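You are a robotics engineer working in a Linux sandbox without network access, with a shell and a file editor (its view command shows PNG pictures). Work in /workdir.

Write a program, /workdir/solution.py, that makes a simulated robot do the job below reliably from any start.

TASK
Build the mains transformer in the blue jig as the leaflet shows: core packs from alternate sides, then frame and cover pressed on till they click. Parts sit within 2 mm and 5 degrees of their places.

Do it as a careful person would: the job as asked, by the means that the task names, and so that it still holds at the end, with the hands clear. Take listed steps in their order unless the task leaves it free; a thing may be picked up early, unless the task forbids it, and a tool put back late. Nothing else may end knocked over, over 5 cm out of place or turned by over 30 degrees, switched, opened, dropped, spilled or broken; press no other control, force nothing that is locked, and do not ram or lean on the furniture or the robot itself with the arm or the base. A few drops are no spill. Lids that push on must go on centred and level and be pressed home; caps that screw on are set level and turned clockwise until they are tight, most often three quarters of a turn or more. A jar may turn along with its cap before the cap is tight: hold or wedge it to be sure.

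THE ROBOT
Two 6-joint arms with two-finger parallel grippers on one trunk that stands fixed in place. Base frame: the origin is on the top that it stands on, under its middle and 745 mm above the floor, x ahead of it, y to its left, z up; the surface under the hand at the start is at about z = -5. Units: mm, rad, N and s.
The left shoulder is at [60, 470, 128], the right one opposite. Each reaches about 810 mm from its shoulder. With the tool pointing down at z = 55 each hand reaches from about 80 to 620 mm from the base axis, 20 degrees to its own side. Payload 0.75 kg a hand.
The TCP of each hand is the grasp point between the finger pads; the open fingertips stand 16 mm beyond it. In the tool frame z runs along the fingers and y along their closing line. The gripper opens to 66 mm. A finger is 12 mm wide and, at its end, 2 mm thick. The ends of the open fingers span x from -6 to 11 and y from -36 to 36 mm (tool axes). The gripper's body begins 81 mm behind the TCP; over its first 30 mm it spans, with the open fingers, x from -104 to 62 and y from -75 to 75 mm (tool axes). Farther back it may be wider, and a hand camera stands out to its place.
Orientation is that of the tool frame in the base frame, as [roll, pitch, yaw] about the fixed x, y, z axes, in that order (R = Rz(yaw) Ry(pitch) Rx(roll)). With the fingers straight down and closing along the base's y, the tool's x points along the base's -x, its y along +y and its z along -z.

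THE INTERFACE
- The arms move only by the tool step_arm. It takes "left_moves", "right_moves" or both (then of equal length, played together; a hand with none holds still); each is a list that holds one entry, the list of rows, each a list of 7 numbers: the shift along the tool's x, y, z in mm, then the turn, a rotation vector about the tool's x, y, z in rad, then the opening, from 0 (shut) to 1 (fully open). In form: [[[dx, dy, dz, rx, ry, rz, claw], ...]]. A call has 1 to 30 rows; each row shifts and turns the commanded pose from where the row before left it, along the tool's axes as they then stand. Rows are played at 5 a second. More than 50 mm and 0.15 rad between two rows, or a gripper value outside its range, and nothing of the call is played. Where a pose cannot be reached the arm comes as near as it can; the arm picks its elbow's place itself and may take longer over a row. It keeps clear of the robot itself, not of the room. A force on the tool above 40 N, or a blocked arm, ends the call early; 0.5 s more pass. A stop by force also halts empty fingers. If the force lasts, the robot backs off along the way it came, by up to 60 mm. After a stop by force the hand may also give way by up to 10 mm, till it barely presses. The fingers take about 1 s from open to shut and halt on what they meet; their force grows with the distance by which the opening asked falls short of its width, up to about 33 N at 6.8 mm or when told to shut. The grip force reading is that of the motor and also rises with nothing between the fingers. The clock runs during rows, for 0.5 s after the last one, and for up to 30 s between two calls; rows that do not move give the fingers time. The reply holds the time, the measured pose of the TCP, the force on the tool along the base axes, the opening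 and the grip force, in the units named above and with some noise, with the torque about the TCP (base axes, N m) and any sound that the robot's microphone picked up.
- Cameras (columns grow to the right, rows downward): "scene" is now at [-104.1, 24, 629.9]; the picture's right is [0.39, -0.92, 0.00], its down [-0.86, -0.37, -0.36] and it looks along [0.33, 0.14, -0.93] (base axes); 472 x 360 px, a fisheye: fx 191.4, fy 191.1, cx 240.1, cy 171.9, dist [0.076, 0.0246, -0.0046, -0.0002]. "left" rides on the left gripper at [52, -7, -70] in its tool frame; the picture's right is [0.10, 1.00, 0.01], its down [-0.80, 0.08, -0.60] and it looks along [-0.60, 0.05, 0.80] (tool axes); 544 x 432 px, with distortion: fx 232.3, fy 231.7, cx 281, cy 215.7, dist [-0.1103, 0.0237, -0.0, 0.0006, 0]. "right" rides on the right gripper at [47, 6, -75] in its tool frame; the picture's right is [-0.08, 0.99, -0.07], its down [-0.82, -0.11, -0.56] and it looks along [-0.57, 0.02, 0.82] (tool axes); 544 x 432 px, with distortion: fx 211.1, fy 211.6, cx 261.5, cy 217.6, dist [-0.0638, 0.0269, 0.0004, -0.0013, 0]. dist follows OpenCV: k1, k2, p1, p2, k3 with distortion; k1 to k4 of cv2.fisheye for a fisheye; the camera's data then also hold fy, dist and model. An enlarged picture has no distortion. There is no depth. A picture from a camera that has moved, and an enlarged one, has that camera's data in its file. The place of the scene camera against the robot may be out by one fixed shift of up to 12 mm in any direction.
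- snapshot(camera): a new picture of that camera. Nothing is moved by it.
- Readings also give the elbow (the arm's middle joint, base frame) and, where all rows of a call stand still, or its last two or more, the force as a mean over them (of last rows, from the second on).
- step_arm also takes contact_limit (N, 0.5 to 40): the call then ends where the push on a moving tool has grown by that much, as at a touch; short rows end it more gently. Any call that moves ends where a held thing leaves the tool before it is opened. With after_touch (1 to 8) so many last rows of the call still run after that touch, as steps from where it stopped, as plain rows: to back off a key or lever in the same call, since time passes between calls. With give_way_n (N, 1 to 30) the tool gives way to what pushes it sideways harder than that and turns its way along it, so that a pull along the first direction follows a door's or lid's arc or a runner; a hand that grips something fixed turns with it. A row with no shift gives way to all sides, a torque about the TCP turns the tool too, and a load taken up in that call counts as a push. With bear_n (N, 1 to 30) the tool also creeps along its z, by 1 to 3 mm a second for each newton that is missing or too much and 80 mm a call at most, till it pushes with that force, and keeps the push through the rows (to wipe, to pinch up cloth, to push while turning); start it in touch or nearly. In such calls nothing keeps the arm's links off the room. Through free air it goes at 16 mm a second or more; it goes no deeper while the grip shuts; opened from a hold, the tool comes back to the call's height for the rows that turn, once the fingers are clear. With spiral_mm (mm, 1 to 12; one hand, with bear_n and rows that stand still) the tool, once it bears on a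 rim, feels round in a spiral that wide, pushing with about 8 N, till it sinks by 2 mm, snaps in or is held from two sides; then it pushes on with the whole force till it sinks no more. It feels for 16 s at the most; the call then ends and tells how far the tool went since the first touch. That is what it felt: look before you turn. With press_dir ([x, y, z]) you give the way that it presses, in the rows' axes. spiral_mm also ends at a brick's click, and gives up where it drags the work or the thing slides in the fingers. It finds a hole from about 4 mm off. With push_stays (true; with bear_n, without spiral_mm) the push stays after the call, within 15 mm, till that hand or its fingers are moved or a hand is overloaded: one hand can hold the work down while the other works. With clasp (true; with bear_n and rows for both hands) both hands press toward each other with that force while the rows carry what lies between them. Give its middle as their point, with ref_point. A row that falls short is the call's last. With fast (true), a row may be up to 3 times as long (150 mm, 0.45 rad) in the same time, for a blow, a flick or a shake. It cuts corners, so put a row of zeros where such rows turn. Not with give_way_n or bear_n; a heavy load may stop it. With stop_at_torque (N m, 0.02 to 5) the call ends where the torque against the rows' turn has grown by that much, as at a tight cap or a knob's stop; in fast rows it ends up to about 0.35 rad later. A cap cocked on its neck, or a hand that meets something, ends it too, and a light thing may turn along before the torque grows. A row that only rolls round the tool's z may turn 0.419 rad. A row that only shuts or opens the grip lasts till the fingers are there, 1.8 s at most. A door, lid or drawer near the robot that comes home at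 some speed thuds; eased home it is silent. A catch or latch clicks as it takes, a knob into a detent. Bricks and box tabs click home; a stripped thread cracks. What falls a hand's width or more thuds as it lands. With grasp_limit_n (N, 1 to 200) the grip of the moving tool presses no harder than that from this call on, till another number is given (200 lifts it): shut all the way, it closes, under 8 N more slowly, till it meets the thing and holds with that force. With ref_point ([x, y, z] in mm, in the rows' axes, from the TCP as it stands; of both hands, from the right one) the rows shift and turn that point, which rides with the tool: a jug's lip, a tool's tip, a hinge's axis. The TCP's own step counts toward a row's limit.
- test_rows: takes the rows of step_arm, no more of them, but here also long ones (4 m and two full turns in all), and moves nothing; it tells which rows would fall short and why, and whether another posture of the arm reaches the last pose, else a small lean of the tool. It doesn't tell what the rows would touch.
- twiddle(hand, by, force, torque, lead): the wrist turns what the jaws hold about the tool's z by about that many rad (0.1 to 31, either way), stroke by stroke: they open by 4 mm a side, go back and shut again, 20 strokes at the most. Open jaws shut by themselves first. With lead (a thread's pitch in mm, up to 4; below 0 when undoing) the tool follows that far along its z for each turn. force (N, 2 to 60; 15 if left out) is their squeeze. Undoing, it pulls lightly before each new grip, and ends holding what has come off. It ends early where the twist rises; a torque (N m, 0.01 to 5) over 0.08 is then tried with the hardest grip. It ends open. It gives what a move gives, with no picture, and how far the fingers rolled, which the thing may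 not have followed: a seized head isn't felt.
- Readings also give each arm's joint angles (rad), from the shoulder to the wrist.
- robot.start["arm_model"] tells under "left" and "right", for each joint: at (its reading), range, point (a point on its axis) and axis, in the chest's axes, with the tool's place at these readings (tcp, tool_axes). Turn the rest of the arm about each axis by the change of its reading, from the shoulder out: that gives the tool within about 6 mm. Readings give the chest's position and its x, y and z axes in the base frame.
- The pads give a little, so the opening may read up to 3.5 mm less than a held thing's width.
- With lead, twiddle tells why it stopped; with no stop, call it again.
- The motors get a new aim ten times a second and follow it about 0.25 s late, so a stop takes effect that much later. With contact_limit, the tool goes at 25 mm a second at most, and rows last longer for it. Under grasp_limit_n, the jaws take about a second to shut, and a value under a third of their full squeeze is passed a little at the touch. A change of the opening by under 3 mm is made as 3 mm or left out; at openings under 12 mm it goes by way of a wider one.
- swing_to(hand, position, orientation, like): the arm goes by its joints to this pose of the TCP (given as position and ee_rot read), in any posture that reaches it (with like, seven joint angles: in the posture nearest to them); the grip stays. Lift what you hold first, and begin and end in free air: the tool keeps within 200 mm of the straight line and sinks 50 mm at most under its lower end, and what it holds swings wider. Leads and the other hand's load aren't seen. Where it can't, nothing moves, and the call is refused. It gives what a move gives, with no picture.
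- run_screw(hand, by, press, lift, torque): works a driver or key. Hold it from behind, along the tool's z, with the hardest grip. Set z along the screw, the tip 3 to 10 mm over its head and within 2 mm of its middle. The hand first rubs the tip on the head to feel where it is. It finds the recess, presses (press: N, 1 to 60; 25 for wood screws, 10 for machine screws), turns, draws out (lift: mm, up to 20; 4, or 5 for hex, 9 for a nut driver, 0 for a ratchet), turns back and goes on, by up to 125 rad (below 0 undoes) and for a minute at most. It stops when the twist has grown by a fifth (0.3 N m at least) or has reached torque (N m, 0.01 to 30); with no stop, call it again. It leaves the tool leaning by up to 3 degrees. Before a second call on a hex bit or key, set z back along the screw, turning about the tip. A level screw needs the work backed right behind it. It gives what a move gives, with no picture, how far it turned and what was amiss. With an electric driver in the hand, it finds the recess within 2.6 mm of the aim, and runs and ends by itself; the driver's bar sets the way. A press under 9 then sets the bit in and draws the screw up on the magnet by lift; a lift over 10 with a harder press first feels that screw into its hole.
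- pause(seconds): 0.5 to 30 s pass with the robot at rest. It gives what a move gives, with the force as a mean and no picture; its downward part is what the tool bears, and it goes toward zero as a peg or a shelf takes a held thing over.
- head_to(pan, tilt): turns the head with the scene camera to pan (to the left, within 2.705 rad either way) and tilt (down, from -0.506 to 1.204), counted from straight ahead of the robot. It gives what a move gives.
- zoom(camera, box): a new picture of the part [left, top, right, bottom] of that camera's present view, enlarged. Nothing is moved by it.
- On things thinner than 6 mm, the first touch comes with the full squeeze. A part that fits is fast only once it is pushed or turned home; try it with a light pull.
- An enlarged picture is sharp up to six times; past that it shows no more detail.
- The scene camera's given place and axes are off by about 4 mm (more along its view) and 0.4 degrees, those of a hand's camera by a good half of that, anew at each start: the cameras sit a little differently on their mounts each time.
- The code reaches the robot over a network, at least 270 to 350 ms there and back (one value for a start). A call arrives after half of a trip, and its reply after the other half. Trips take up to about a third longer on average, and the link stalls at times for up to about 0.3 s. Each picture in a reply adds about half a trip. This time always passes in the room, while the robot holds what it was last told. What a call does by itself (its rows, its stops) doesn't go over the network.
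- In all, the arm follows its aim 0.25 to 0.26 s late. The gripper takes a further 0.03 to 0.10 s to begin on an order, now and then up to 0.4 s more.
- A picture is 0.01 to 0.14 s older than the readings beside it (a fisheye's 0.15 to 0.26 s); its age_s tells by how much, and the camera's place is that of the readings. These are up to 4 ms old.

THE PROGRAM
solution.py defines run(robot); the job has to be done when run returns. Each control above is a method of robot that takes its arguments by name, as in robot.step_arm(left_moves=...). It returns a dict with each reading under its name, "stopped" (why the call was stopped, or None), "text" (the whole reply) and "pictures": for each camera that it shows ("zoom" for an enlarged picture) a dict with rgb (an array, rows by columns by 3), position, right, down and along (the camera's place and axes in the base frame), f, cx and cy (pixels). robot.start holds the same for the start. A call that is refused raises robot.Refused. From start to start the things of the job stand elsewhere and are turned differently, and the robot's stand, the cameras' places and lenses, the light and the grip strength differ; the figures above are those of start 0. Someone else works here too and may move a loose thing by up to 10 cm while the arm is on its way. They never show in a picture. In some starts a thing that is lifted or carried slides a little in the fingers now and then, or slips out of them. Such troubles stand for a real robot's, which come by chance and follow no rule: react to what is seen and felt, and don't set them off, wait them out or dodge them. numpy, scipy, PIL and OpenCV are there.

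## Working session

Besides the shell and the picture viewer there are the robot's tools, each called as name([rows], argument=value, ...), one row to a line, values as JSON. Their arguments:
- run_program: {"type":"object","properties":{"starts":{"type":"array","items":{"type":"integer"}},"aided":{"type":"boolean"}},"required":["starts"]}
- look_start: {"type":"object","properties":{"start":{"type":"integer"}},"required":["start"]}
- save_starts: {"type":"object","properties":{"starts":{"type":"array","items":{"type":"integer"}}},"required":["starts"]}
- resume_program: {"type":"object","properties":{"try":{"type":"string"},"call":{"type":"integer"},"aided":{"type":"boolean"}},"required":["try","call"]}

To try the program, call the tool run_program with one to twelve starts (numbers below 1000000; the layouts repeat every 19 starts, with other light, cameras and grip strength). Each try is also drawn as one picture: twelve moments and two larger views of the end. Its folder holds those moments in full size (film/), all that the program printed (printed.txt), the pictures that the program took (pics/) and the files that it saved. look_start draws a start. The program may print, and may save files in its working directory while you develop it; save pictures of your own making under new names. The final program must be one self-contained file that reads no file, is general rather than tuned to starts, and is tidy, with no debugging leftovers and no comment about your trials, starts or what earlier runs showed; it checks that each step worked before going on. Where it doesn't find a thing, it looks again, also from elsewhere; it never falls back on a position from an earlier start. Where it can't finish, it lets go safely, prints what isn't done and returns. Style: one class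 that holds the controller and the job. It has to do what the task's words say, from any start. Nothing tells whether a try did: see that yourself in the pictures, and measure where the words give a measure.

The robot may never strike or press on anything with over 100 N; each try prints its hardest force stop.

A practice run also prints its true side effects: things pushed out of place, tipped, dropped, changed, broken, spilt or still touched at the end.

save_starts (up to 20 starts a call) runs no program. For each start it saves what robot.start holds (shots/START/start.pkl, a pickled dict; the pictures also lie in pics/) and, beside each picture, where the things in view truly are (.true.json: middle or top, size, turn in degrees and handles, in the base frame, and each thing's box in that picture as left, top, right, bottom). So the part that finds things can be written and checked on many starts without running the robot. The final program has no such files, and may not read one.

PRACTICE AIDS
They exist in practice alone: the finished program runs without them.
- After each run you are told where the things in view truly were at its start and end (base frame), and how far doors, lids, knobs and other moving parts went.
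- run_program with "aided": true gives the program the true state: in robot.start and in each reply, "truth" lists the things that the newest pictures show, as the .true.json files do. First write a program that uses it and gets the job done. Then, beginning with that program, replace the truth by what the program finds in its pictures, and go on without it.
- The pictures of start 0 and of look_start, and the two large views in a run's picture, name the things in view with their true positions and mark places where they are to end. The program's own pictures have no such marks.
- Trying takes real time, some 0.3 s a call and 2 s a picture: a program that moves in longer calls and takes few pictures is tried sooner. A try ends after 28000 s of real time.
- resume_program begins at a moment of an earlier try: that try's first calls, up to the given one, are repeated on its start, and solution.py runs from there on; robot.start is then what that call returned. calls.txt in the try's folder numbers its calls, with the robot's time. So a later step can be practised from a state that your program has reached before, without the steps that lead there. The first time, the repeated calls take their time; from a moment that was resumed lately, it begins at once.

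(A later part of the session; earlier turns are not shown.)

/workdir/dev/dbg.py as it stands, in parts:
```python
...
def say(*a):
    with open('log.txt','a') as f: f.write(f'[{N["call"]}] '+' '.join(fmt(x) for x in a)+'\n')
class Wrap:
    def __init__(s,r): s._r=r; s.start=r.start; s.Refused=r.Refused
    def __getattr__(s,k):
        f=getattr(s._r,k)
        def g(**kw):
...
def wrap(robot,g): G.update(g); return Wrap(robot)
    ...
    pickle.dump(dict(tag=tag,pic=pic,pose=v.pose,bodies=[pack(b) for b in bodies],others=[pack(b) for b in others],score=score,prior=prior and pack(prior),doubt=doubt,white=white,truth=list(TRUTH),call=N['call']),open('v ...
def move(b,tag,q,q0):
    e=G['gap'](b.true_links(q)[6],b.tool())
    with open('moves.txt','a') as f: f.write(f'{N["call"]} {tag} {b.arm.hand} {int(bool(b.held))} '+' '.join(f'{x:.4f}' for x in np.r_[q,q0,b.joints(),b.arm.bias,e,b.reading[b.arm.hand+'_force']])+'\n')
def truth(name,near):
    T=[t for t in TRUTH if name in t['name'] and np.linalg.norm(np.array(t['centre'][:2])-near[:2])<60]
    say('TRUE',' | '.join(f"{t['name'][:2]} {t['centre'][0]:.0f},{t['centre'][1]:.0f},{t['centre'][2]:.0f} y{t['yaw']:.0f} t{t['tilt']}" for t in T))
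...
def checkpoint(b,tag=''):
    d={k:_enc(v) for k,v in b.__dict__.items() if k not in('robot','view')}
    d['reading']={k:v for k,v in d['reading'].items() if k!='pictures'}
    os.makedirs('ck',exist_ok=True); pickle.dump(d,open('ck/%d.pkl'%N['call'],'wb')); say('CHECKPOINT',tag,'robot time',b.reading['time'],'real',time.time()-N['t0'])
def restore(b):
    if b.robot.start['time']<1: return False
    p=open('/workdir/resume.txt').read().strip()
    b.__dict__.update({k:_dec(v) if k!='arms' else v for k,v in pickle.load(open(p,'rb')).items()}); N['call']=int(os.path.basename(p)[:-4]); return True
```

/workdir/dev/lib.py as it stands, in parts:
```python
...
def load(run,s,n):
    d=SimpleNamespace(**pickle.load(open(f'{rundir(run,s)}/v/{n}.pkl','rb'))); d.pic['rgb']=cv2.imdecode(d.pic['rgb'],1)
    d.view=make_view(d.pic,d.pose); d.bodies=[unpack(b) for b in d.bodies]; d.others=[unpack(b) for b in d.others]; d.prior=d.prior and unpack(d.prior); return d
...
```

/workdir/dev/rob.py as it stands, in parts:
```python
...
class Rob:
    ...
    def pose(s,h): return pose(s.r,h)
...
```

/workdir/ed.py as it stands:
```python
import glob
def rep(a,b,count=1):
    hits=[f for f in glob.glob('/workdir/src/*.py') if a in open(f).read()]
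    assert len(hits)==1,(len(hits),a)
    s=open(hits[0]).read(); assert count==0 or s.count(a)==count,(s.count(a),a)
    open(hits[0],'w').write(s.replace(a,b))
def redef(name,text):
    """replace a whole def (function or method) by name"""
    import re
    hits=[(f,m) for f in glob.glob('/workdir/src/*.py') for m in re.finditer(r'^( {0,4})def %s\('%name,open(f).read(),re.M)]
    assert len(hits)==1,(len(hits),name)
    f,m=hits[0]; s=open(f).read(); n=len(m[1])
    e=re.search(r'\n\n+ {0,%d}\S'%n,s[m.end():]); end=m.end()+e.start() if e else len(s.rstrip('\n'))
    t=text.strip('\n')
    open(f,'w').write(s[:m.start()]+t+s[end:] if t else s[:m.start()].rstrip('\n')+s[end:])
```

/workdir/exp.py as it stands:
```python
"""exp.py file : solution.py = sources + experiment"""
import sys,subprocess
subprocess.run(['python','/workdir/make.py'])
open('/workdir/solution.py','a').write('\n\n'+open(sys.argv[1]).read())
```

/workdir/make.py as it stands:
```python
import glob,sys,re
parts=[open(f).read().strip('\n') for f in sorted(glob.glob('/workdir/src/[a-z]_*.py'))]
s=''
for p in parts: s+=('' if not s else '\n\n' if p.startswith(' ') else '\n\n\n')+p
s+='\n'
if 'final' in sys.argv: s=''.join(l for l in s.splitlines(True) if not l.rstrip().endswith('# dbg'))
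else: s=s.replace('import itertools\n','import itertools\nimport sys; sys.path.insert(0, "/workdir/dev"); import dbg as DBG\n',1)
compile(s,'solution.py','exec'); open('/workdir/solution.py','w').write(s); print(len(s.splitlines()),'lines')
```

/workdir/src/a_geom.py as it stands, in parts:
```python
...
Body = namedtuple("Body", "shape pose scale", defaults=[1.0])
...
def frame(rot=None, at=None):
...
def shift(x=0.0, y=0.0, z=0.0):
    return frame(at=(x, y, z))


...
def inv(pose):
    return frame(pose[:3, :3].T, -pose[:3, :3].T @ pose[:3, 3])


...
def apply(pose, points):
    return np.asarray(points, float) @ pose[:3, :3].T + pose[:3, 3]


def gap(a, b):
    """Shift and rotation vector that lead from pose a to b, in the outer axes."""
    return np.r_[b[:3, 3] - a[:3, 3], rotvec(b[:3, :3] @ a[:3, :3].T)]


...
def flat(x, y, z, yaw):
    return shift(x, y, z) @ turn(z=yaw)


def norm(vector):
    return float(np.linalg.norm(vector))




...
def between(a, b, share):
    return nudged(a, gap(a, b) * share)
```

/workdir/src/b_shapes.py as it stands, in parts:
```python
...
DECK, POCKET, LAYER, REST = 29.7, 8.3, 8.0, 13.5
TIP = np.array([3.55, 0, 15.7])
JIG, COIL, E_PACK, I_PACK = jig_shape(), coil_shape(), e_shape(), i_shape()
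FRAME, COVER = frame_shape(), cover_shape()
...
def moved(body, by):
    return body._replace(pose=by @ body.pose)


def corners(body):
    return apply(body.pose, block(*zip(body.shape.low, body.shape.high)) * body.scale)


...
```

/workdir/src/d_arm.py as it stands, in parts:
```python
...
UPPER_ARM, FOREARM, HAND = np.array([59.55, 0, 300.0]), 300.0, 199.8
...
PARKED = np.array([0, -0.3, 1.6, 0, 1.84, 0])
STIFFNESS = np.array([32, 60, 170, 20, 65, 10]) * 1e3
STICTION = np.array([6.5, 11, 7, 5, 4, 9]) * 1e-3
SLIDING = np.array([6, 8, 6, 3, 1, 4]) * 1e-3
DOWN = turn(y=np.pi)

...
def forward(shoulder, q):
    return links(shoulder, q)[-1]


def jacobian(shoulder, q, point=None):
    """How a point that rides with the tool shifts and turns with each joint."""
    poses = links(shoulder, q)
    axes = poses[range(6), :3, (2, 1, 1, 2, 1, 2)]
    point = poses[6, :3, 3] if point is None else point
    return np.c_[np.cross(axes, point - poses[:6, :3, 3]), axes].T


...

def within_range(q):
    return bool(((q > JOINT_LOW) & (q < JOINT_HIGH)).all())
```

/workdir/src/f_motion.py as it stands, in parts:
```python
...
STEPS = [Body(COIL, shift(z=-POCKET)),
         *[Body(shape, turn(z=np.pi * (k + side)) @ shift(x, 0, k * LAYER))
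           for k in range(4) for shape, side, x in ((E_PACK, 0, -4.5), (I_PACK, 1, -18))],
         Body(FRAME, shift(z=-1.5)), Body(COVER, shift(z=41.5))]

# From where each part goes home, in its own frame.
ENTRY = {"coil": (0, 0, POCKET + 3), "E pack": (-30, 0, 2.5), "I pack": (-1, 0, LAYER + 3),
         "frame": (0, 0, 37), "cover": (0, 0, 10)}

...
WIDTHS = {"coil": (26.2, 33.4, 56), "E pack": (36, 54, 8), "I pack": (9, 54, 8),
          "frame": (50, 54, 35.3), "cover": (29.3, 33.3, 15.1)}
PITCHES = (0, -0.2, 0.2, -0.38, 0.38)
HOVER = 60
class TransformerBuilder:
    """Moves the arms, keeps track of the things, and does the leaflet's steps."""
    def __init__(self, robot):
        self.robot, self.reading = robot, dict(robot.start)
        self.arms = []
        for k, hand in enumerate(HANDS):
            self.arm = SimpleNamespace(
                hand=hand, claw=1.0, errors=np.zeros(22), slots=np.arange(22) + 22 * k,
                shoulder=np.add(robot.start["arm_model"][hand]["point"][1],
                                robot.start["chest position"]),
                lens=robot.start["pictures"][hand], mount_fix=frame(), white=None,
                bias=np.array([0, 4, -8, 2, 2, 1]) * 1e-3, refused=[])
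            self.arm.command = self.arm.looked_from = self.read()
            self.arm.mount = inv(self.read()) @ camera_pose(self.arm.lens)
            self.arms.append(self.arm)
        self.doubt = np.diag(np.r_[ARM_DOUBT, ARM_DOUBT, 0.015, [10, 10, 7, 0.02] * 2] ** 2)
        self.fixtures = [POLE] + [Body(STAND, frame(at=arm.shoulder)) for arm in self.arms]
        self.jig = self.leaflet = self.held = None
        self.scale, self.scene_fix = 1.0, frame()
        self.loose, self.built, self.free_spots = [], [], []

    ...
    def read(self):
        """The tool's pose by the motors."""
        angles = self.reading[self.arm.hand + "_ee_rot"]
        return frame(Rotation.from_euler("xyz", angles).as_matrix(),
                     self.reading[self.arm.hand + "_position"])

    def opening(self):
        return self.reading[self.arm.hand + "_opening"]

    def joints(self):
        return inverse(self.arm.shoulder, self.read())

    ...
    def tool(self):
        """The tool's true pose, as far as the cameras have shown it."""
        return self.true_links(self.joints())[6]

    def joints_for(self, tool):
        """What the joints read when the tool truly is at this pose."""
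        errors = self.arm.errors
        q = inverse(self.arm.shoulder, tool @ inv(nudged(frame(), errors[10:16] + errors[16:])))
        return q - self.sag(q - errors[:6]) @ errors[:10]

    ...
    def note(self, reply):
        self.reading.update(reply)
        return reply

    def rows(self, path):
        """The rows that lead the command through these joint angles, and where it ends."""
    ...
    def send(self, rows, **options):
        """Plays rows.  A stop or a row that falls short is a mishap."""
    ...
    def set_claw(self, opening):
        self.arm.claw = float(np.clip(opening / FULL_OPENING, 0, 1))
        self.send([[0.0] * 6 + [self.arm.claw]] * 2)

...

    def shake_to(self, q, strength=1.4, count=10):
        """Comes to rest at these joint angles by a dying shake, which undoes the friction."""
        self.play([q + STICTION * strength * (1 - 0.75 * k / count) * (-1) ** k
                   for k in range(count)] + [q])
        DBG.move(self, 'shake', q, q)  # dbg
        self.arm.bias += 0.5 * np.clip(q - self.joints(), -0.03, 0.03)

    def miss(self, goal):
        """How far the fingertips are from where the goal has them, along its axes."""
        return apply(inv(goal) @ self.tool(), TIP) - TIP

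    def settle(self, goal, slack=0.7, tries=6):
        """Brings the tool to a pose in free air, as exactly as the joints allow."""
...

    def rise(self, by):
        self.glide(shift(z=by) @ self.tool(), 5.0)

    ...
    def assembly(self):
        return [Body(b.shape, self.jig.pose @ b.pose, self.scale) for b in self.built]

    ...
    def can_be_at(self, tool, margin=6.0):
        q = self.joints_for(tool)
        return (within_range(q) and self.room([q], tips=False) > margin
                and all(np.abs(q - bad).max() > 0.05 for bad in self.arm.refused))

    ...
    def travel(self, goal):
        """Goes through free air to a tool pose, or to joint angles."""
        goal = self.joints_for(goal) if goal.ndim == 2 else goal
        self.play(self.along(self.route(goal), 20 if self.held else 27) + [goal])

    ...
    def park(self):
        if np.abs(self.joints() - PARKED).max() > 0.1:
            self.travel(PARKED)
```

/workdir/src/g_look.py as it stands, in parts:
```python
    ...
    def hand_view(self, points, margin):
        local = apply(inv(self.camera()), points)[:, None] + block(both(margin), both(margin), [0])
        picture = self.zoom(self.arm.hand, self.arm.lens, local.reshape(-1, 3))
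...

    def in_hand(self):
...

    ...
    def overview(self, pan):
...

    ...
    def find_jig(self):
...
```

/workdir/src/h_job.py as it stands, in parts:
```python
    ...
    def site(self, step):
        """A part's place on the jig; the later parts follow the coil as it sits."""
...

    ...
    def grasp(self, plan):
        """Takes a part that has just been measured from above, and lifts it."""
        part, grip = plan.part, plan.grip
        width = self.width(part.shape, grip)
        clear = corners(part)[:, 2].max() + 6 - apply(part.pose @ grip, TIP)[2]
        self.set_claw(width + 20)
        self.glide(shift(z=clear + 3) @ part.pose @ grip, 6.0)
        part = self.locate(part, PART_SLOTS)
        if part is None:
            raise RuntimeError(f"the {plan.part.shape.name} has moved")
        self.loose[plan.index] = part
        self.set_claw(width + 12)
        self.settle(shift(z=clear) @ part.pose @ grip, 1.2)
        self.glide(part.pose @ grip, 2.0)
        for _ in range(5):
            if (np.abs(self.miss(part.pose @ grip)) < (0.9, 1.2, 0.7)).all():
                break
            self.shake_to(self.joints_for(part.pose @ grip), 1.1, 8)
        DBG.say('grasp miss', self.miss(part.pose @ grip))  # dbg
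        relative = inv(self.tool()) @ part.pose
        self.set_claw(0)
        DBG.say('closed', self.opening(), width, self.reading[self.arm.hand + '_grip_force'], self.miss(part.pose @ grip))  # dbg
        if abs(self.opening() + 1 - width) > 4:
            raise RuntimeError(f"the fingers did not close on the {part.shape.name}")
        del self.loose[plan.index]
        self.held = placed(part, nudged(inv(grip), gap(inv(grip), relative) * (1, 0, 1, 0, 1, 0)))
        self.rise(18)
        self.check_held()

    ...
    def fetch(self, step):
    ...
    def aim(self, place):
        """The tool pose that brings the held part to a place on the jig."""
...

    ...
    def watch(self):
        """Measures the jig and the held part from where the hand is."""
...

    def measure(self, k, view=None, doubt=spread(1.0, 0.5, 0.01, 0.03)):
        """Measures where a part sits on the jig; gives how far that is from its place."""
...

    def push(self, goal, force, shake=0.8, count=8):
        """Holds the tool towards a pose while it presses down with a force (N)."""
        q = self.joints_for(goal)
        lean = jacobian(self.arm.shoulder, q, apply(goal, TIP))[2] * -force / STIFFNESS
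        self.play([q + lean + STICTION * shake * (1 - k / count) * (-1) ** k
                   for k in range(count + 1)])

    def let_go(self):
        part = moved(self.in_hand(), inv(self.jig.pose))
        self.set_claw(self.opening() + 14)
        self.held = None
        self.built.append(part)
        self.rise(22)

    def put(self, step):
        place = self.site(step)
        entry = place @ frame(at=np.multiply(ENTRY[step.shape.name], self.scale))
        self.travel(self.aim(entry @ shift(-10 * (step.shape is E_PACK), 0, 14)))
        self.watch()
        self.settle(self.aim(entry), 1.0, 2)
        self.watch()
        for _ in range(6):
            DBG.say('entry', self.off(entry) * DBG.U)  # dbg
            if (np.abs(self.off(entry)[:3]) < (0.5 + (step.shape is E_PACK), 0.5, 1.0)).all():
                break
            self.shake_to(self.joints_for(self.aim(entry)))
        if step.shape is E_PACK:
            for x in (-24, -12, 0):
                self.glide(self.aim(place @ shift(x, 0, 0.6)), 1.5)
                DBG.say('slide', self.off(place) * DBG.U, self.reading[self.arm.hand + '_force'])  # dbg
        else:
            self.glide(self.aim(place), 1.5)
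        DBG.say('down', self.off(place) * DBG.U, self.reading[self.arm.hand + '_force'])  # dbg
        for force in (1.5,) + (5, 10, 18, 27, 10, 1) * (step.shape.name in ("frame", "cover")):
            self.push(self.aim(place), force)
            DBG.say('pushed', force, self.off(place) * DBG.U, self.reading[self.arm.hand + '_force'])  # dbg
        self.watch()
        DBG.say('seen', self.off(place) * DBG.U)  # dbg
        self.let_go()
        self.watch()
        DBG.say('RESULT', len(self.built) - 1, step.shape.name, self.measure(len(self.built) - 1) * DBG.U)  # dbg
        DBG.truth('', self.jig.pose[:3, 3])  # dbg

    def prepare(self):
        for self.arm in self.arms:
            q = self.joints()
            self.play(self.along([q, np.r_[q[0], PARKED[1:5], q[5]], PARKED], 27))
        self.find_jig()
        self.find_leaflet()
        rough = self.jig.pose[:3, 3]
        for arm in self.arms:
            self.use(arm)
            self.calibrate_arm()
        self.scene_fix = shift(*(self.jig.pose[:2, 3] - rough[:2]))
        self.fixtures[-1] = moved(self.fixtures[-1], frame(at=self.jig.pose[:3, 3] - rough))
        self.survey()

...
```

```bash
cd /workdir && cp -r src old/src2 && cat > dev/e1.py <<'E'
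import sys; sys.path.insert(0,'/workdir')
from ed import *
rep('''STIFFNESS = np.array([32, 60, 170, 20, 65, 10]) * 1e3
STICTION = np.array([6.5, 11, 7, 5, 4, 9]) * 1e-3
SLIDING = np.array([6, 8, 6, 3, 1, 4]) * 1e-3
''','''STIFFNESS = np.array([60, 140, 170, 50, 80, 15]) * 1e3
SCATTER = np.array([1.7, 2.7, 3.5, 1.5, 2.5, 2.5]) * 1e-3
BREAKAWAY = np.array([1.5, 1, 1, 3.5, 2.5, 4]) * 1e-3
''')
rep('''def within_range(q):''','''def droop(q):
    """How far the arm's own weight pulls the joints off their command."""
    fore = FOREARM * np.sin(q[1] + q[2])
    whole = fore + UPPER_ARM @ (np.cos(q[1]), 0, np.sin(q[1]))
    return np.array([0, 0.062 * whole - 9, 0.03 * fore, 0, 0, 0]) * 1e-3


def drag(q):
    """How far friction holds the moving joints behind their command."""
    return np.array([5.5, 4.2, 3, 1.5, 2, 5]) * 1e-3 + 0.45 * droop(q)


def within_range(q):''')
rep('''bias=np.array([0, 4, -8, 2, 2, 1]) * 1e-3, refused=[])''','''bias=np.zeros(6), refused=[])''')
redef('play','''
    def play(self, path, force=(0, 0, 0)):
        """Leads the joints along a path while the fingertips push with a force (N)."""
        q = path[-1]
        rates = jacobian(self.arm.shoulder, q, apply(forward(self.arm.shoulder, q), TIP))[:3]
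        weight = WEIGHTS[self.held.shape.name] * self.scale ** 3 if self.held else 0
        lean = self.arm.bias + np.add(force, (0, 0, weight)) @ rates / STIFFNESS
        rows, self.arm.command = self.rows([q + lean - droop(q) for q in path])
        self.send(rows)

    def reset_command(self):
        """Rows shift the commanded pose, which is only known for sure after a swing."""
        now = [self.reading[self.arm.hand + key] for key in ("_position", "_ee_rot", "_joint angles")]
        self.note(self.robot.swing_to(hand=self.arm.hand, position=now[0], orientation=now[1],
                                      like=now[2]))
        self.arm.command, self.arm.bias = self.read(), np.zeros(6)
''')
redef('glide','''
    def glide(self, goal, pace=3.0, force=(0, 0, 0)):
        """Moves the tool straight; each joint's command leads by what its friction takes."""
        start = self.tool()
        way = gap(start, goal)
        count = int(max(norm(way[:3]), 150 * norm(way[3:])) / pace) + 3
        shares = 1 - np.linspace(1, 0, count + 1) ** 1.4
        path = np.array([self.joints_for(between(start, goal, share)) for share in shares])
        pull = np.clip(np.diff(path, axis=0) / np.diff(shares)[:, None] / 0.002, -1, 1)
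        self.play([path[0] + 0.7 * drag(path[0]) * pull[0], *(path[1:] + drag(path[-1]) * pull)], force)
        DBG.move(self, 'glide', path[-1], path[0], force)  # dbg
''')
redef('shake_to','''
    def business_end(self):
        """The point that has to be placed, in the tool's frame."""
        return self.held.pose[:3, 3] if self.held else TIP

    def miss(self, goal):
        """The shift and the turn that would bring the business end to where the goal has it."""
        end = frame(at=self.business_end())
        return gap(self.tool() @ end, goal @ end)

    def trim(self, goal, slack, force=None):
        """Mends a small miss with the few joints that serve best; the others stay stuck.

        A dying shake takes those joints through their friction.  With a force, the
        tool bears on something; without, what is left of the miss tunes the commands.
        """
        q = self.joints()
        rates = jacobian(self.arm.shoulder, q, apply(self.read(), self.business_end()))
        rates, miss = rates / slack[:, None], self.miss(goal) / slack

        def step_of(free):
            return np.linalg.lstsq(rates * free, miss, rcond=None)[0]

        def expected(free):
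            return norm(np.c_[rates @ step_of(free) - miss, 0.4 * rates * SCATTER * free])

        choices = np.array(list(itertools.product((0, 1), repeat=6)))[1:]
        free = min(choices if force is None else choices[choices[:, 1] == 1], key=expected)
        target, shake = q + step_of(free), (drag(q) + BREAKAWAY) * free
        self.play([target + shake * (1.3 - 0.13 * k) * (-1) ** k for k in range(8)] + [target],
                  (0, 0, 0) if force is None else force)
        DBG.move(self, 'trim', target, q, force)  # dbg
        if force is None:
            self.arm.bias += 0.3 * free * np.clip(target - self.joints(), -0.01, 0.01)
''')
s=open('/workdir/src/f_motion.py').read()
a=s.index('    def miss(self, goal):\n        """How far the fingertips'); b=s.index('    def rise(')
s=s[:a]+'''    def settle(self, goal, aside, height, force=None, tries=8):
        """Trims until the tool is within a slack (mm) of a pose; tells whether it got there."""
        slack = np.array([aside, aside, height, 0.014, 0.014, 0.01])
        if norm(self.miss(goal)[:3]) > 4 and force is None:
            self.glide(goal)
        for left in range(tries, -1, -1):
            miss = self.miss(goal) / slack
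            if max(norm(miss[:2]), *np.abs(miss)) < 1 or not left:
                DBG.say('settle', tries - left, self.miss(goal) * DBG.U, force)  # dbg
                return max(norm(miss[:2]), *np.abs(miss)) < 1
            self.trim(goal, slack, force)

'''+s[b:]
open('/workdir/src/f_motion.py','w').write(s)
rep('''"frame": (50, 54, 35.3), "cover": (29.3, 33.3, 15.1)}
''','''"frame": (52.6, 54, 35.3), "cover": (29.3, 33.3, 15.1)}
WEIGHTS = {"coil": 0.6, "E pack": 0.9, "I pack": 0.3, "frame": 0.5, "cover": 0.1}
''')
rep('Body(FRAME, shift(z=-1.5))','Body(FRAME, frame())')
rep('''"I pack": (-1, 0, LAYER + 3),
         "frame": (0, 0, 37)''','''"I pack": (-1.3, 0, LAYER + 3),
         "frame": (0, 0, 35)''')
rep('''        self.settle(shift(z=clear) @ part.pose @ grip, 1.2)
        self.glide(part.pose @ grip, 2.0)
        for _ in range(5):
            if (np.abs(self.miss(part.pose @ grip)) < (0.9, 1.2, 0.7)).all():
                break
            self.shake_to(self.joints_for(part.pose @ grip), 1.1, 8)
        DBG.say('grasp miss', self.miss(part.pose @ grip))  # dbg
''','''        self.settle(shift(z=clear) @ part.pose @ grip, 1.5, 2.5)
        self.glide(part.pose @ grip, 2.5)
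        self.settle(part.pose @ grip, 0.9, 0.7)
''')
s=open('/workdir/src/h_job.py').read()
a=s.index('    def push(self'); b=s.index('    def prepare(')
s=s[:a]+'''    def let_go(self):
        part = moved(self.in_hand(), inv(self.jig.pose))
        self.held = None
        self.play([self.joints()])
        self.set_claw(self.opening() + 14)
        self.built.append(part)
        self.rise(22)

    def lower(self, place, hardest, close=0.8):
        """Lowers the held part bit by bit, pushing harder (N) where it sticks.

        Tells whether it has come close (mm) to the height of its place.
        """
        force = 0.0
        while force <= hardest:
            height = self.off(place)[2]
            DBG.say('lower', force, self.off(place) * DBG.U, self.reading[self.arm.hand + '_force'])  # dbg
            if height < close:
                return True
            if force:
                self.trim(self.aim(place @ shift(z=height - 1)), np.array([0.4, 0.4, 2, 0.014, 0.014, 0.01]), (0, 0, -force))
            else:
                self.glide(self.aim(place @ shift(z=max(height - 6, -1))), 2.0)
            force = 0.0 if self.off(place)[2] < height - 1.5 else 1.3 * force + 0.25
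        return False

    def slide(self, place):
        """Slides the held pack into the coil, easing it sideways where it catches."""
        ahead, force = (self.jig.pose @ place)[:3, 0], 0.0
        while force <= 3:
            off = self.off(place)
            DBG.say('slide', force, off * DBG.U, self.reading[self.arm.hand + '_force'])  # dbg
            if off[0] > -0.4:
                return True
            if force:
                self.trim(self.aim(place @ shift(min(off[0] + 1, 0))), np.array([0.6, 0.4, 1, 0.014, 0.014, 0.01]),
                          force * ahead - (0, 0, 0.3))
            else:
                self.glide(self.aim(place @ shift(min(off[0] + 9, 0.2), 0, 0.3)), 2.0)
            force = 0.0 if self.off(place)[0] > off[0] + 4.5 else 1.2 * force + 0.2
        return False

    def press(self, hardest=30):
        """Presses down harder and harder until something clicks."""
        q, force = self.joints(), 3.0
        for _ in range(16):
            self.play([q] * 2, (0, 0, -force))
            felt = self.reading[self.arm.hand + "_force"][2]
            DBG.say('press', force, self.reading[self.arm.hand + '_force'], gap(forward(self.arm.shoulder, q), self.read()) * DBG.U, (self.joints() - q) * 1e3, self.reading[self.arm.hand + '_wrist_torque'])  # dbg
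            if "click" in self.reading["text"] or felt > hardest:
                break
            force += 2.5
        self.play([self.joints()] * 2)

    def put(self, step):
        place = self.site(step)
        entry = place @ frame(at=np.multiply(ENTRY[step.shape.name], self.scale))
        self.travel(self.aim(entry @ shift(-10 * (step.shape is E_PACK), 0, 14)))
        self.watch()
        self.settle(self.aim(entry), 1.5, 1.5)
        self.watch()
        self.settle(self.aim(entry), 0.45, 1.2)
        if step.shape is E_PACK:
            self.settle(self.aim(entry @ shift(z=-2.2)), 0.5, 0.7, (0, 0, -0.2))
            self.slide(place)
        else:
            self.lower(place, 6 if step.shape is FRAME else 3)
        if step.shape.name in ("frame", "cover"):
            self.watch()
            DBG.say('before press', self.off(place) * DBG.U)  # dbg
            self.press()
        else:
            self.settle(self.aim(place), 0.6, 1.0, (0, 0, -0.3), 6)
        self.watch()
        DBG.say('seen', self.off(place) * DBG.U)  # dbg
        self.let_go()
        self.watch()
        DBG.say('RESULT', len(self.built) - 1, step.shape.name, self.measure(len(self.built) - 1) * DBG.U)  # dbg
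        DBG.truth('', self.jig.pose[:3, 3])  # dbg

'''+s[b:]
open('/workdir/src/h_job.py','w').write(s)
rep('''PARKED], 27))
        self.find_jig()''','''PARKED], 27))
            self.reset_command()
        self.find_jig()''')
s=open('/workdir/dev/dbg.py').read()
s=s.replace('def move(b,tag,q,q0):','def move(b,tag,q,q0,force=None):\n    tag+="F" if force is not None and np.any(force) else ""').replace('{int(bool(b.held))}','{b.held.shape.name[:3].strip().replace(" ","") if b.held else "-"}')
open('/workdir/dev/dbg.py','w').write(s)
E
python dev/e1.py && cat > dev/x2.py <<'E'
def run(robot):
    robot=DBG.wrap(robot,globals()); b=TransformerBuilder(robot); DBG.restore(b)
    b.overview(0.0)
    b.rise(40); w=b.arm
    for b.arm in b.arms: b.reset_command()
    b.arm=w
    def look(tag):
        for yaw in (0,np.pi,np.pi/2):
            T=b.jig.pose@flat(0,0,75,yaw)@DOWN@shift(18,0,0)@frame(at=-TIP)
            if not b.can_be_at(T): continue
            b.travel(T); b.watch(); v=b.hand_view(np.concatenate([corners(x) for x in b.assembly()]),8)
            for k in range(9): DBG.say(tag,k,b.measure(k,v)*DBG.U)
        DBG.truth('', b.jig.pose[:3, 3])
    look('before')
    T=[T for T in (b.jig.pose@flat(0,0,3,y)@DOWN@frame(at=-TIP) for y in (np.pi/2,-np.pi/2)) if b.can_be_at(T)][0]
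    b.set_claw(66); b.travel(shift(z=55)@T); b.watch(); b.settle(shift(z=36)@T,1,2); b.glide(T); b.settle(T,.5,1)
    b.set_claw(0); DBG.say('squeezed',b.opening(),b.miss(T)*DBG.U); b.watch(); b.set_claw(66); b.rise(55)
    look('after')
    DBG.checkpoint(b,'squared')
    for step in STEPS[9:]:
        b.fetch(step); DBG.checkpoint(b,'held'); b.put(step); DBG.checkpoint(b,'put')
    b.park()
E
python exp.py dev/x2.py; echo /workdir/runs/021_start3/ck/435.pkl > resume.txt; sed -n '433,438p' runs/021_start3/calls.txt | cut -c1-150
```

```text
1578 lines
433 994.7 s step_arm
434 995.0 s zoom
435 995.5 s zoom
436 1002.8 s step_arm
437 1003.8 s step_arm
438 1005.1 s step_arm
```

resume_program(try="021_start3", call=435, aided=true)

```text
start 3: the program crashed; ended at 996 s after 0 calls; force stops 0; side effects: the hand isn't clear of ei coil; picture: runs/025_start3/film.png
truly, at the start (base frame, mm): mains coil middle [218.0, 234.0, 22.0], turned 140.0 degrees; e-shaped core pack middle [504.0, 217.0, 11.0], turned 141.0 degrees; straight core pack middle [38.0, -212.0, 10.0], turned 41.0 degrees; e-shaped core pack middle [438.0, 271.0, 11.0], turned 141.0 degrees; straight core pack middle [93.0, -284.0, 10.0], turned -149.0 degrees; e-shaped core pack middle [453.0, 161.0, 11.0], turned 79.0 degrees; straight core pack middle [81.0, -175.0, 10.0], turned 41.0 degrees; e-shaped core pack middle [382.0, 202.0, 11.0], turned 52.0 degrees; straight core pack middle [137.0, -239.0, 10.0], turned 41.0 degrees; clamp frame middle [321.0, 301.0, 12.0], turned -83.0 degrees; terminal cover middle [493.0, 319.0, 1.0], turned 55.0 degrees; long pack rest middle [444.0, 208.0, 0.0], turned 141.0 degrees; short pack rest middle [88.0, -226.0, 0.0], turned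 -49.0 degrees
truly, at the end (base frame, mm): mains coil middle [185.0, 24.0, 45.0], turned 60.0 degrees; e-shaped core pack middle [189.0, 30.0, 54.0], turned -120.0 degrees; e-shaped core pack middle [181.0, 18.0, 45.0], turned 59.0 degrees; straight core pack middle [176.0, 7.0, 37.0], turned -120.0 degrees; e-shaped core pack middle [183.0, 19.0, 29.0], turned 60.0 degrees; e-shaped core pack middle [188.0, 28.0, 37.0], turned -120.0 degrees; straight core pack middle [176.0, 6.0, 54.0], turned 59.0 degrees; clamp frame middle [321.0, 301.0, 12.0], turned -83.0 degrees; terminal cover middle [493.0, 319.0, 1.0], turned 55.0 degrees; short pack rest middle [88.0, -226.0, 0.0], turned -49.0 degrees; leaflet middle [-148.0, 114.0, 131.0], turned 59.0 degrees; long pack rest middle [444.0, 208.0, 0.0], turned 141.0 degrees
Traceback (most recent call last):
  File "solution.py", line 1582, in run
    robot=DBG.wrap(robot,globals()); b=TransformerBuilder(robot); DBG.restore(b)
                                       ~~~~~~~~~~~~~~~~~~^^^^^^^
  File "solution.py", line 802, in __init__
    lens=robot.start["pictures"][hand], mount_fix=frame(), white=None,
         ~~~~~~~~~~~~~~~~~~~~~~~^^^^^^
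KeyError: 'left'
```

```bash
cd /workdir && python - <<'E'
s=open('dev/dbg.py').read()
s=s.replace("def __init__(s,r): s._r=r; s.start=r.start; s.Refused=r.Refused","""def __init__(s,r):
        s._r=r; s.start=r.start; s.Refused=r.Refused
        if r.start.get('time',9)>1: s.start=dict(pickle.load(open('/workdir/shots/0/start.pkl','rb')),time=9)""")
open('dev/dbg.py','w').write(s)
E
```

```text
(no output)
```

resume_program(try="021_start3", call=435, aided=true)

```text
start 3: the program crashed; ended at 1019 s after 14 calls; force stops 0; side effects: none; picture: runs/026_start3/film.png
truly, at the start (base frame, mm): mains coil middle [218.0, 234.0, 22.0], turned 140.0 degrees; e-shaped core pack middle [504.0, 217.0, 11.0], turned 141.0 degrees; straight core pack middle [38.0, -212.0, 10.0], turned 41.0 degrees; e-shaped core pack middle [438.0, 271.0, 11.0], turned 141.0 degrees; straight core pack middle [93.0, -284.0, 10.0], turned -149.0 degrees; e-shaped core pack middle [453.0, 161.0, 11.0], turned 79.0 degrees; straight core pack middle [81.0, -175.0, 10.0], turned 41.0 degrees; e-shaped core pack middle [382.0, 202.0, 11.0], turned 52.0 degrees; straight core pack middle [137.0, -239.0, 10.0], turned 41.0 degrees; clamp frame middle [321.0, 301.0, 12.0], turned -83.0 degrees; terminal cover middle [493.0, 319.0, 1.0], turned 55.0 degrees; long pack rest middle [444.0, 208.0, 0.0], turned 141.0 degrees; short pack rest middle [88.0, -226.0, 0.0], turned -49.0 degrees
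truly, at the end (base frame, mm): mains coil middle [185.0, 24.0, 45.0], turned 60.0 degrees; e-shaped core pack middle [189.0, 30.0, 54.0], turned -120.0 degrees; straight core pack middle [195.0, 42.0, 29.0], turned -120.0 degrees; e-shaped core pack middle [181.0, 18.0, 45.0], turned 59.0 degrees; straight core pack middle [176.0, 7.0, 37.0], turned -120.0 degrees; e-shaped core pack middle [183.0, 19.0, 29.0], turned 60.0 degrees; straight core pack middle [194.0, 41.0, 45.0], turned -120.0 degrees; e-shaped core pack middle [188.0, 28.0, 37.0], turned -120.0 degrees; straight core pack middle [176.0, 6.0, 54.0], turned 59.0 degrees; clamp frame middle [321.0, 301.0, 12.0], turned -83.0 degrees; terminal cover middle [493.0, 319.0, 1.0], turned 55.0 degrees; short pack rest middle [88.0, -226.0, 0.0], turned -49.0 degrees; long pack rest middle [444.0, 208.0, 0.0], turned 141.0 degrees; leaflet middle [-148.0, 114.0, 131.0], turned 59.0 degrees
Traceback (most recent call last):
  File "solution.py", line 1595, in run
    T=[T for T in (b.jig.pose@flat(0,0,3,y)@DOWN@frame(at=-TIP) for y in (np.pi/2,-np.pi/2)) if b.can_be_at(T)][0]
      ~~~~~~~~~~~~~~~~~~~~~~~~~~~~~~~~~~~~~~~~~~~~~~~~~~~~~~~~~~~~~~~~~~~~~~~~~~~~~~~~~~~~~~~~~~~~~~~~~~~~~~~~~^^^
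IndexError: list index out of range
```

```bash
cd /workdir; grep -v "^\[[0-9]*\] V" runs/026_start3/log.txt | cut -c1-330
```

```text
[443] before 0 [ 0.52 -0.25 -0.74 -0.13 -0.19  0.15]
[443] before 1 [-0.99 -0.38  0.07 -0.01 -0.16  0.26]
[443] before 2 [inf inf inf inf inf inf]
[443] before 3 [inf inf inf inf inf inf]
[443] before 4 [inf inf inf inf inf inf]
[443] before 5 [-4.62  0.2  -0.16 -0.05 -0.35  0.1 ]
[443] before 6 [inf inf inf inf inf inf]
[443] before 7 [-2.62  0.19 -0.27  0.31 -0.14  0.2 ]
[443] before 8 [-1.38 -1.75 -0.56  0.18  1.21 -0.09]
[446] before 0 [ 0.03 -0.52 -0.66 -0.29 -0.03  0.07]
[446] before 1 [inf inf inf inf inf inf]
[446] before 2 [-1.16 -0.2  -0.18 -0.28 -0.05 -0.03]
[446] before 3 [-0.43  0.53  0.16  0.45  0.77  0.44]
[446] before 4 [inf inf inf inf inf inf]
[446] before 5 [inf inf inf inf inf inf]
[446] before 6 [-2.2   1.47 -0.16 -0.06 -0.01  0.23]
[446] before 7 [-2.43  0.46 -0.06  0.32 -0.08  0.35]
[446] before 8 [-1.69 -1.91 -0.41  0.19  0.73 -0.42]
[449] before 0 [ 0.33 -0.59 -0.2  -0.77 -0.34 -0.04]
[449] before 1 [inf inf inf inf inf inf]
[449] before 2 [inf inf inf inf inf inf]
[449] before 3 [-0.43  0.52  0.17  0.63  0.76  0.1 ]
[449] before 4 [inf inf inf inf inf inf]
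[449] before 5 [inf inf inf inf inf inf]
[449] before 6 [inf inf inf inf inf inf]
[449] before 7 [-2.45  0.09 -0.09 -0.01  0.1   0.33]
[449] before 8 [-1.61 -1.58 -0.28  0.54  0.28 -0.01]
[449] TRUE ma 185,24,45 y60 t0 | e- 189,30,54 y-120 t0 | st 195,42,29 y-120 t0 | e- 181,18,45 y59 t0 | st 176,7,37 y-120 t0 | e- 183,19,29 y60 t0 | st 194,41,45 y-120 t0 | e- 188,28,37 y-120 t0 | st 176,6,54 y59 t0
```

```bash
cd /workdir && sed -i 's/if b.can_be_at(T)\]\[0\]/if b.can_be_at(T,-6)][0]/; s/for k in range(9): DBG/for k in (0,7,8): DBG/; /look(.before.)/d' dev/x2.py && python exp.py dev/x2.py
```

```text
1578 lines
```

resume_program(try="021_start3", call=435, aided=true)

```text
start 3: the program crashed; ended at 1180 s after 91 calls; force stops 0; side effects: none; picture: runs/027_start3/film.png
truly, at the start (base frame, mm): mains coil middle [218.0, 234.0, 22.0], turned 140.0 degrees; e-shaped core pack middle [504.0, 217.0, 11.0], turned 141.0 degrees; straight core pack middle [38.0, -212.0, 10.0], turned 41.0 degrees; e-shaped core pack middle [438.0, 271.0, 11.0], turned 141.0 degrees; straight core pack middle [93.0, -284.0, 10.0], turned -149.0 degrees; e-shaped core pack middle [453.0, 161.0, 11.0], turned 79.0 degrees; straight core pack middle [81.0, -175.0, 10.0], turned 41.0 degrees; e-shaped core pack middle [382.0, 202.0, 11.0], turned 52.0 degrees; straight core pack middle [137.0, -239.0, 10.0], turned 41.0 degrees; clamp frame middle [321.0, 301.0, 12.0], turned -83.0 degrees; terminal cover middle [493.0, 319.0, 1.0], turned 55.0 degrees; long pack rest middle [444.0, 208.0, 0.0], turned 141.0 degrees; short pack rest middle [88.0, -226.0, 0.0], turned -49.0 degrees
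truly, at the end (base frame, mm): mains coil middle [185.0, 25.0, 45.0], turned 59.0 degrees; clamp frame middle [185.0, 25.0, 43.0], turned -121.0 degrees; terminal cover middle [554.0, 287.0, 1.0], turned 59.0 degrees; long pack rest middle [444.0, 208.0, 0.0], turned 141.0 degrees
Traceback (most recent call last):
  File "solution.py", line 1600, in run
    b.fetch(step); DBG.checkpoint(b,'held'); b.put(step); DBG.checkpoint(b,'put')
    ~~~~~~~^^^^^^
  File "solution.py", line 1439, in fetch
    return self.grasp(plan)
           ~~~~~~~~~~^^^^^^
  File "solution.py", line 1389, in grasp
    raise RuntimeError(f"the {plan.part.shape.name} has moved")
RuntimeError: the cover has moved
```

```bash
cd /workdir; cat runs/027_start3/log.txt | cut -c1-230
```

```text
[443] V1 match jig 0.922 [-0.41 -0.04  0.07 -0.23 -0.46  0.03]
[446] settle 2 [ 0.16  0.02 -0.96 -0.23 -0.24  0.11] None
[455] settle 8 [-0.03  0.45 -0.5   0.61  0.12 -0.  ] None
[456] squeezed 46.200 [-0.13  0.35 -0.5   0.6   0.12 -0.  ]
[457] V2 match jig 0.945 [-0.15 -0.5  -0.04 -0.01 -0.61 -0.  ]
[461] V3 match jig 0.918 [ 0.09 -0.06 -0.16  0.03  0.13  0.01]
[462] V4 match coil 0.908 [-0.25 -0.65 -0.52 -0.1   0.41 -0.14]
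[462] after 0 [-0.23 -0.23 -0.77 -0.09 -0.04 -0.14]
[462] V5 match E pack 0.928 [-0.91 -0.61 -0.14  0.57 -1.12 -0.68]
[462] after 7 [-1.52  0.05  0.02  0.32 -0.03 -0.34]
[462] V6 match I pack 0.825 [ 0.66  0.97 -0.05 -0.16  0.29 -0.06]
[462] after 8 [-0.08 -1.74 -0.21  0.24  0.87 -0.09]
[464] V7 match jig 0.959 [-0.03 -0.21  0.08  0.04  0.11  0.  ]
[465] V8 match coil 0.925 [-0.   -0.49 -0.08 -0.06 -0.12 -0.11]
[465] after 0 [-0.65 -0.48 -0.85 -0.22 -0.05 -0.25]
[465] V9 match E pack 0.943 [ 0.16 -0.16  0.05 -0.02  0.05  0.07]
[465] after 7 [-1.46  0.27  0.07  0.29 -0.07 -0.27]
[465] V10 match I pack 0.818 [-0.04 -0.23 -0.08  0.26 -0.19 -0.43]
[465] after 8 [-0.3  -1.83 -0.29  0.22  0.55 -0.53]
[467] V11 match jig 0.956 [-0.09 -0.22  0.14 -0.17 -0.18  0.03]
[468] V12 match coil 0.907 [ 0.12  0.36  0.57  0.09 -0.36 -0.1 ]
[468] after 0 [-0.28 -0.4  -0.28 -0.49 -0.31 -0.35]
[468] V13 match E pack 0.784 [-0.09 -0.06  0.21  0.28 -0.03  0.01]
[468] after 7 [-1.37  0.22  0.28  0.18  0.18 -0.27]
[468] V14 match I pack 0.913 [-0.24  0.2  -0.05  0.25  0.17  0.24]
[468] after 8 [-0.25 -1.52 -0.34  0.49  0.43 -0.28]
[468] TRUE ma 185,24,45 y59 t0 | e- 188,30,54 y-121 t0 | st 194,40,29 y-121 t0 | e- 182,19,45 y59 t0 | st 176,7,37 y-121 t0 | e- 183,20,29 y59 t0 | st 194,40,45 y-120 t0 | e- 188,28,37 y-121 t0 | st 177,7,54 y59 t0
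[468] CHECKPOINT squared robot time 1071.000 real 60.408
[468] plan 0.240 left [316.68 303.56  -6.2 ] [-0. -1. -0.] 20
[472] V15 match frame 0.966 [-0.46 -0.42 -2.46  0.07 -0.05  0.28]
[475] V16 match frame 0.736 [-0.23  0.04  0.43  0.18  0.28  0.07]
[477] settle 1 [-0.85  0.67 -1.37  0.13  0.06  0.12] None
[478] settle 0 [-0.2  -0.39  0.18 -0.1  -0.   -0.07] None
[479] closed 54.300 54.725 29.500 [-0.68 -0.68  0.39 -0.    0.   -0.  ]
[481] V17 match frame 0.552 [-0.95 -0.46  1.23 -0.77  0.06  0.09]
[481] CHECKPOINT held robot time 1100.000 real 79.451
[483] V18 match jig 0.919 [ 0.09 -0.13 -0.28  0.12  0.32  0.04]
[484] V19 match frame 0.795 [ 0.22 -0.24 -0.58 -0.13 -0.7  -0.06]
[485] settle 0 [ 0.38  1.03 -1.18  0.19  0.15  0.01] None
[486] V20 match jig 0.906 [0.25 0.22 0.11 0.13 0.28 0.03]
[487] V21 match frame 0.794 [0.51 0.29 0.08 0.02 0.08 0.02]
[490] settle 3 [-0.1  -0.29  0.15 -0.29  0.05 -0.06] None
[490] lower 0.000 [ 0.3   0.06 36.26  0.1  -0.27  0.06] [0.1, 1.4, -1.3]
[491] lower 0.000 [-0.93 -0.43 31.89 -0.06  0.14  0.03] [0.6, -2.1, 6.0]
[492] lower 0.250 [-1.41 -1.47 31.57 -0.23  0.25  0.02] [1.0, -3.0, 10.0]
[493] lower 0.575 [ 0.53 -0.1  32.54  0.06 -0.15 -0.02] [-1.6, 4.5, -2.3]
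[494] lower 0.997 [-0.3  -0.19 31.12  0.06 -0.04 -0.15] [0.5, -4.3, 0.7]
[495] lower 1.547 [ 0.87  1.   31.09  0.34 -0.38 -0.02] [-2.7, 7.2, -2.8]
[496] lower 0.000 [-0.04 -0.21 27.8   0.34 -0.38 -0.03] [0.6, -2.7, -1.0]
[497] lower 0.000 [-1.11 -0.04 22.91  0.07  0.15 -0.02] [2.9, -10.4, -0.9]
[498] lower 0.000 [-0.84 -0.7  17.95 -0.32  0.39 -0.07] [0.7, -0.8, 2.7]
[499] lower 0.000 [-0.52 -0.46 12.56 -0.31  0.39 -0.1 ] [1.1, -1.2, 2.8]
[500] lower 0.000 [-0.32  0.17  6.41 -0.14  0.17 -0.01] [-0.5, 1.3, 0.6]
[501] lower 0.000 [-0.02 -0.07  0.45 -0.02  0.   -0.03] [-1.7, 1.9, 2.6]
[502] V22 match jig 0.886 [-0.11  0.06 -0.25  0.13  0.34  0.01]
[503] V23 match frame 0.720 [-0.15 -0.21 -0.24  0.46  0.4   0.26]
[503] before press [-0.22 -0.24  0.3   0.54 -0.2   0.22]
[504] press 3.000 [-0.3, -0.1, 0.9] [ 0.  0. -0. -0. -0. -0.] [0. 0. 0. 0. 0. 0.] [-0.09, -0.1, 0.01]
[505] press 5.500 [0.8, -3.6, 6.3] [ 0.   -0.3  -0.2  -0.05  0.03  0.  ] [ 0.13  0.73 -0.48 -0.79 -0.92  0.42] [0.07, -0.05, 0.01]
[506] press 8.000 [1.3, -4.2, 11.2] [ 0.   -0.3  -0.4  -0.05  0.03  0.  ] [ 0.13  0.96 -0.16 -0.79 -1.48  0.43] [-0.04, 0.03, -0.02]
[507] press 10.500 [0.3, -2.9, 14.8] [ 0.2  -0.3  -0.5  -0.11 -0.07  0.  ] [-0.05  0.32  1.24  0.66 -3.71 -0.18] [0.1, 0.08, -0.04]
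[508] press 13.000 [-1.8, 4.2, 16.1] [ 0.2  -0.3  -0.8   0.16  0.04 -0.12] [ 0.21  3.9  -3.67  0.1   2.66  2.13] [-0.09, 0.0, -0.07]
[509] TXT step_arm ['heard: snap']
[509] press 15.500 [-1.1, 3.0, 20.1] [ 0.    0.4  -2.    0.44  0.07 -0.06] [-0.15  6.13 -3.14  1.02  4.79  0.46] [-0.18, 0.08, -0.06]
[510] press 18.000 [-0.5, 2.8, 24.0] [-0.1   0.3  -2.    0.44  0.07 -0.06] [-0.41  6.35 -3.51  1.02  4.93  0.19] [-0.14, 0.16, -0.05]
[511] press 20.500 [-1.2, 2.4, 27.2] [-0.1   0.3  -2.1   0.44  0.07 -0.06] [-0.41  6.46 -3.36  1.02  4.66  0.2 ] [-0.01, 0.04, -0.03]
[512] press 23.000 [-0.5, 0.4, 31.1] [-0.1   0.3  -2.5   0.44  0.07 -0.06] [-0.41  6.94 -2.73  1.01  3.55  0.24] [0.1, 0.18, 0.0]
[514] V24 match jig 0.877 [ 0.   -0.05 -0.15  0.14  0.31  0.01]
[515] V25 match frame 0.711 [ 0.27 -0.17  1.14 -0.69 -0.85 -0.08]
[515] seen [ 1.04  0.41 -0.72 -0.18 -0.57  0.04]
[519] V26 match jig 0.895 [ 0.19 -0.09  0.17  0.12  0.2   0.01]
[520] V27 match frame 0.855 [-0.3   0.2  -0.44  0.09  0.38  0.16]
[520] RESULT 9 frame [ 0.79  0.37 -1.16  0.2  -0.45 -0.14]
[520] TRUE ma 185,25,45 y59 t0 | e- 187,28,54 y-121 t0 | st 194,41,29 y-121 t0 | e- 182,20,45 y59 t0 | st 176,8,37 y-121 t0 | e- 183,20,29 y59 t0 | st 194,41,45 y-121 t0 | e- 187,28,37 y-121 t0 | st 176,7,54 y59 t0 | cl 185,25,43 
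[520] CHECKPOINT put robot time 1164.700 real 151.403
[520] plan 0.057 left [488.88 322.57  -6.9 ] [-0. -1. -0.] 38
[523] V28 match cover 0.995 [-0.55 -0.56  0.75  0.01  0.06 -0.08]
[526] V29 match cover 0.019 [ 0.42 -0.41 -0.26  0.01  0.04  0.49]
```

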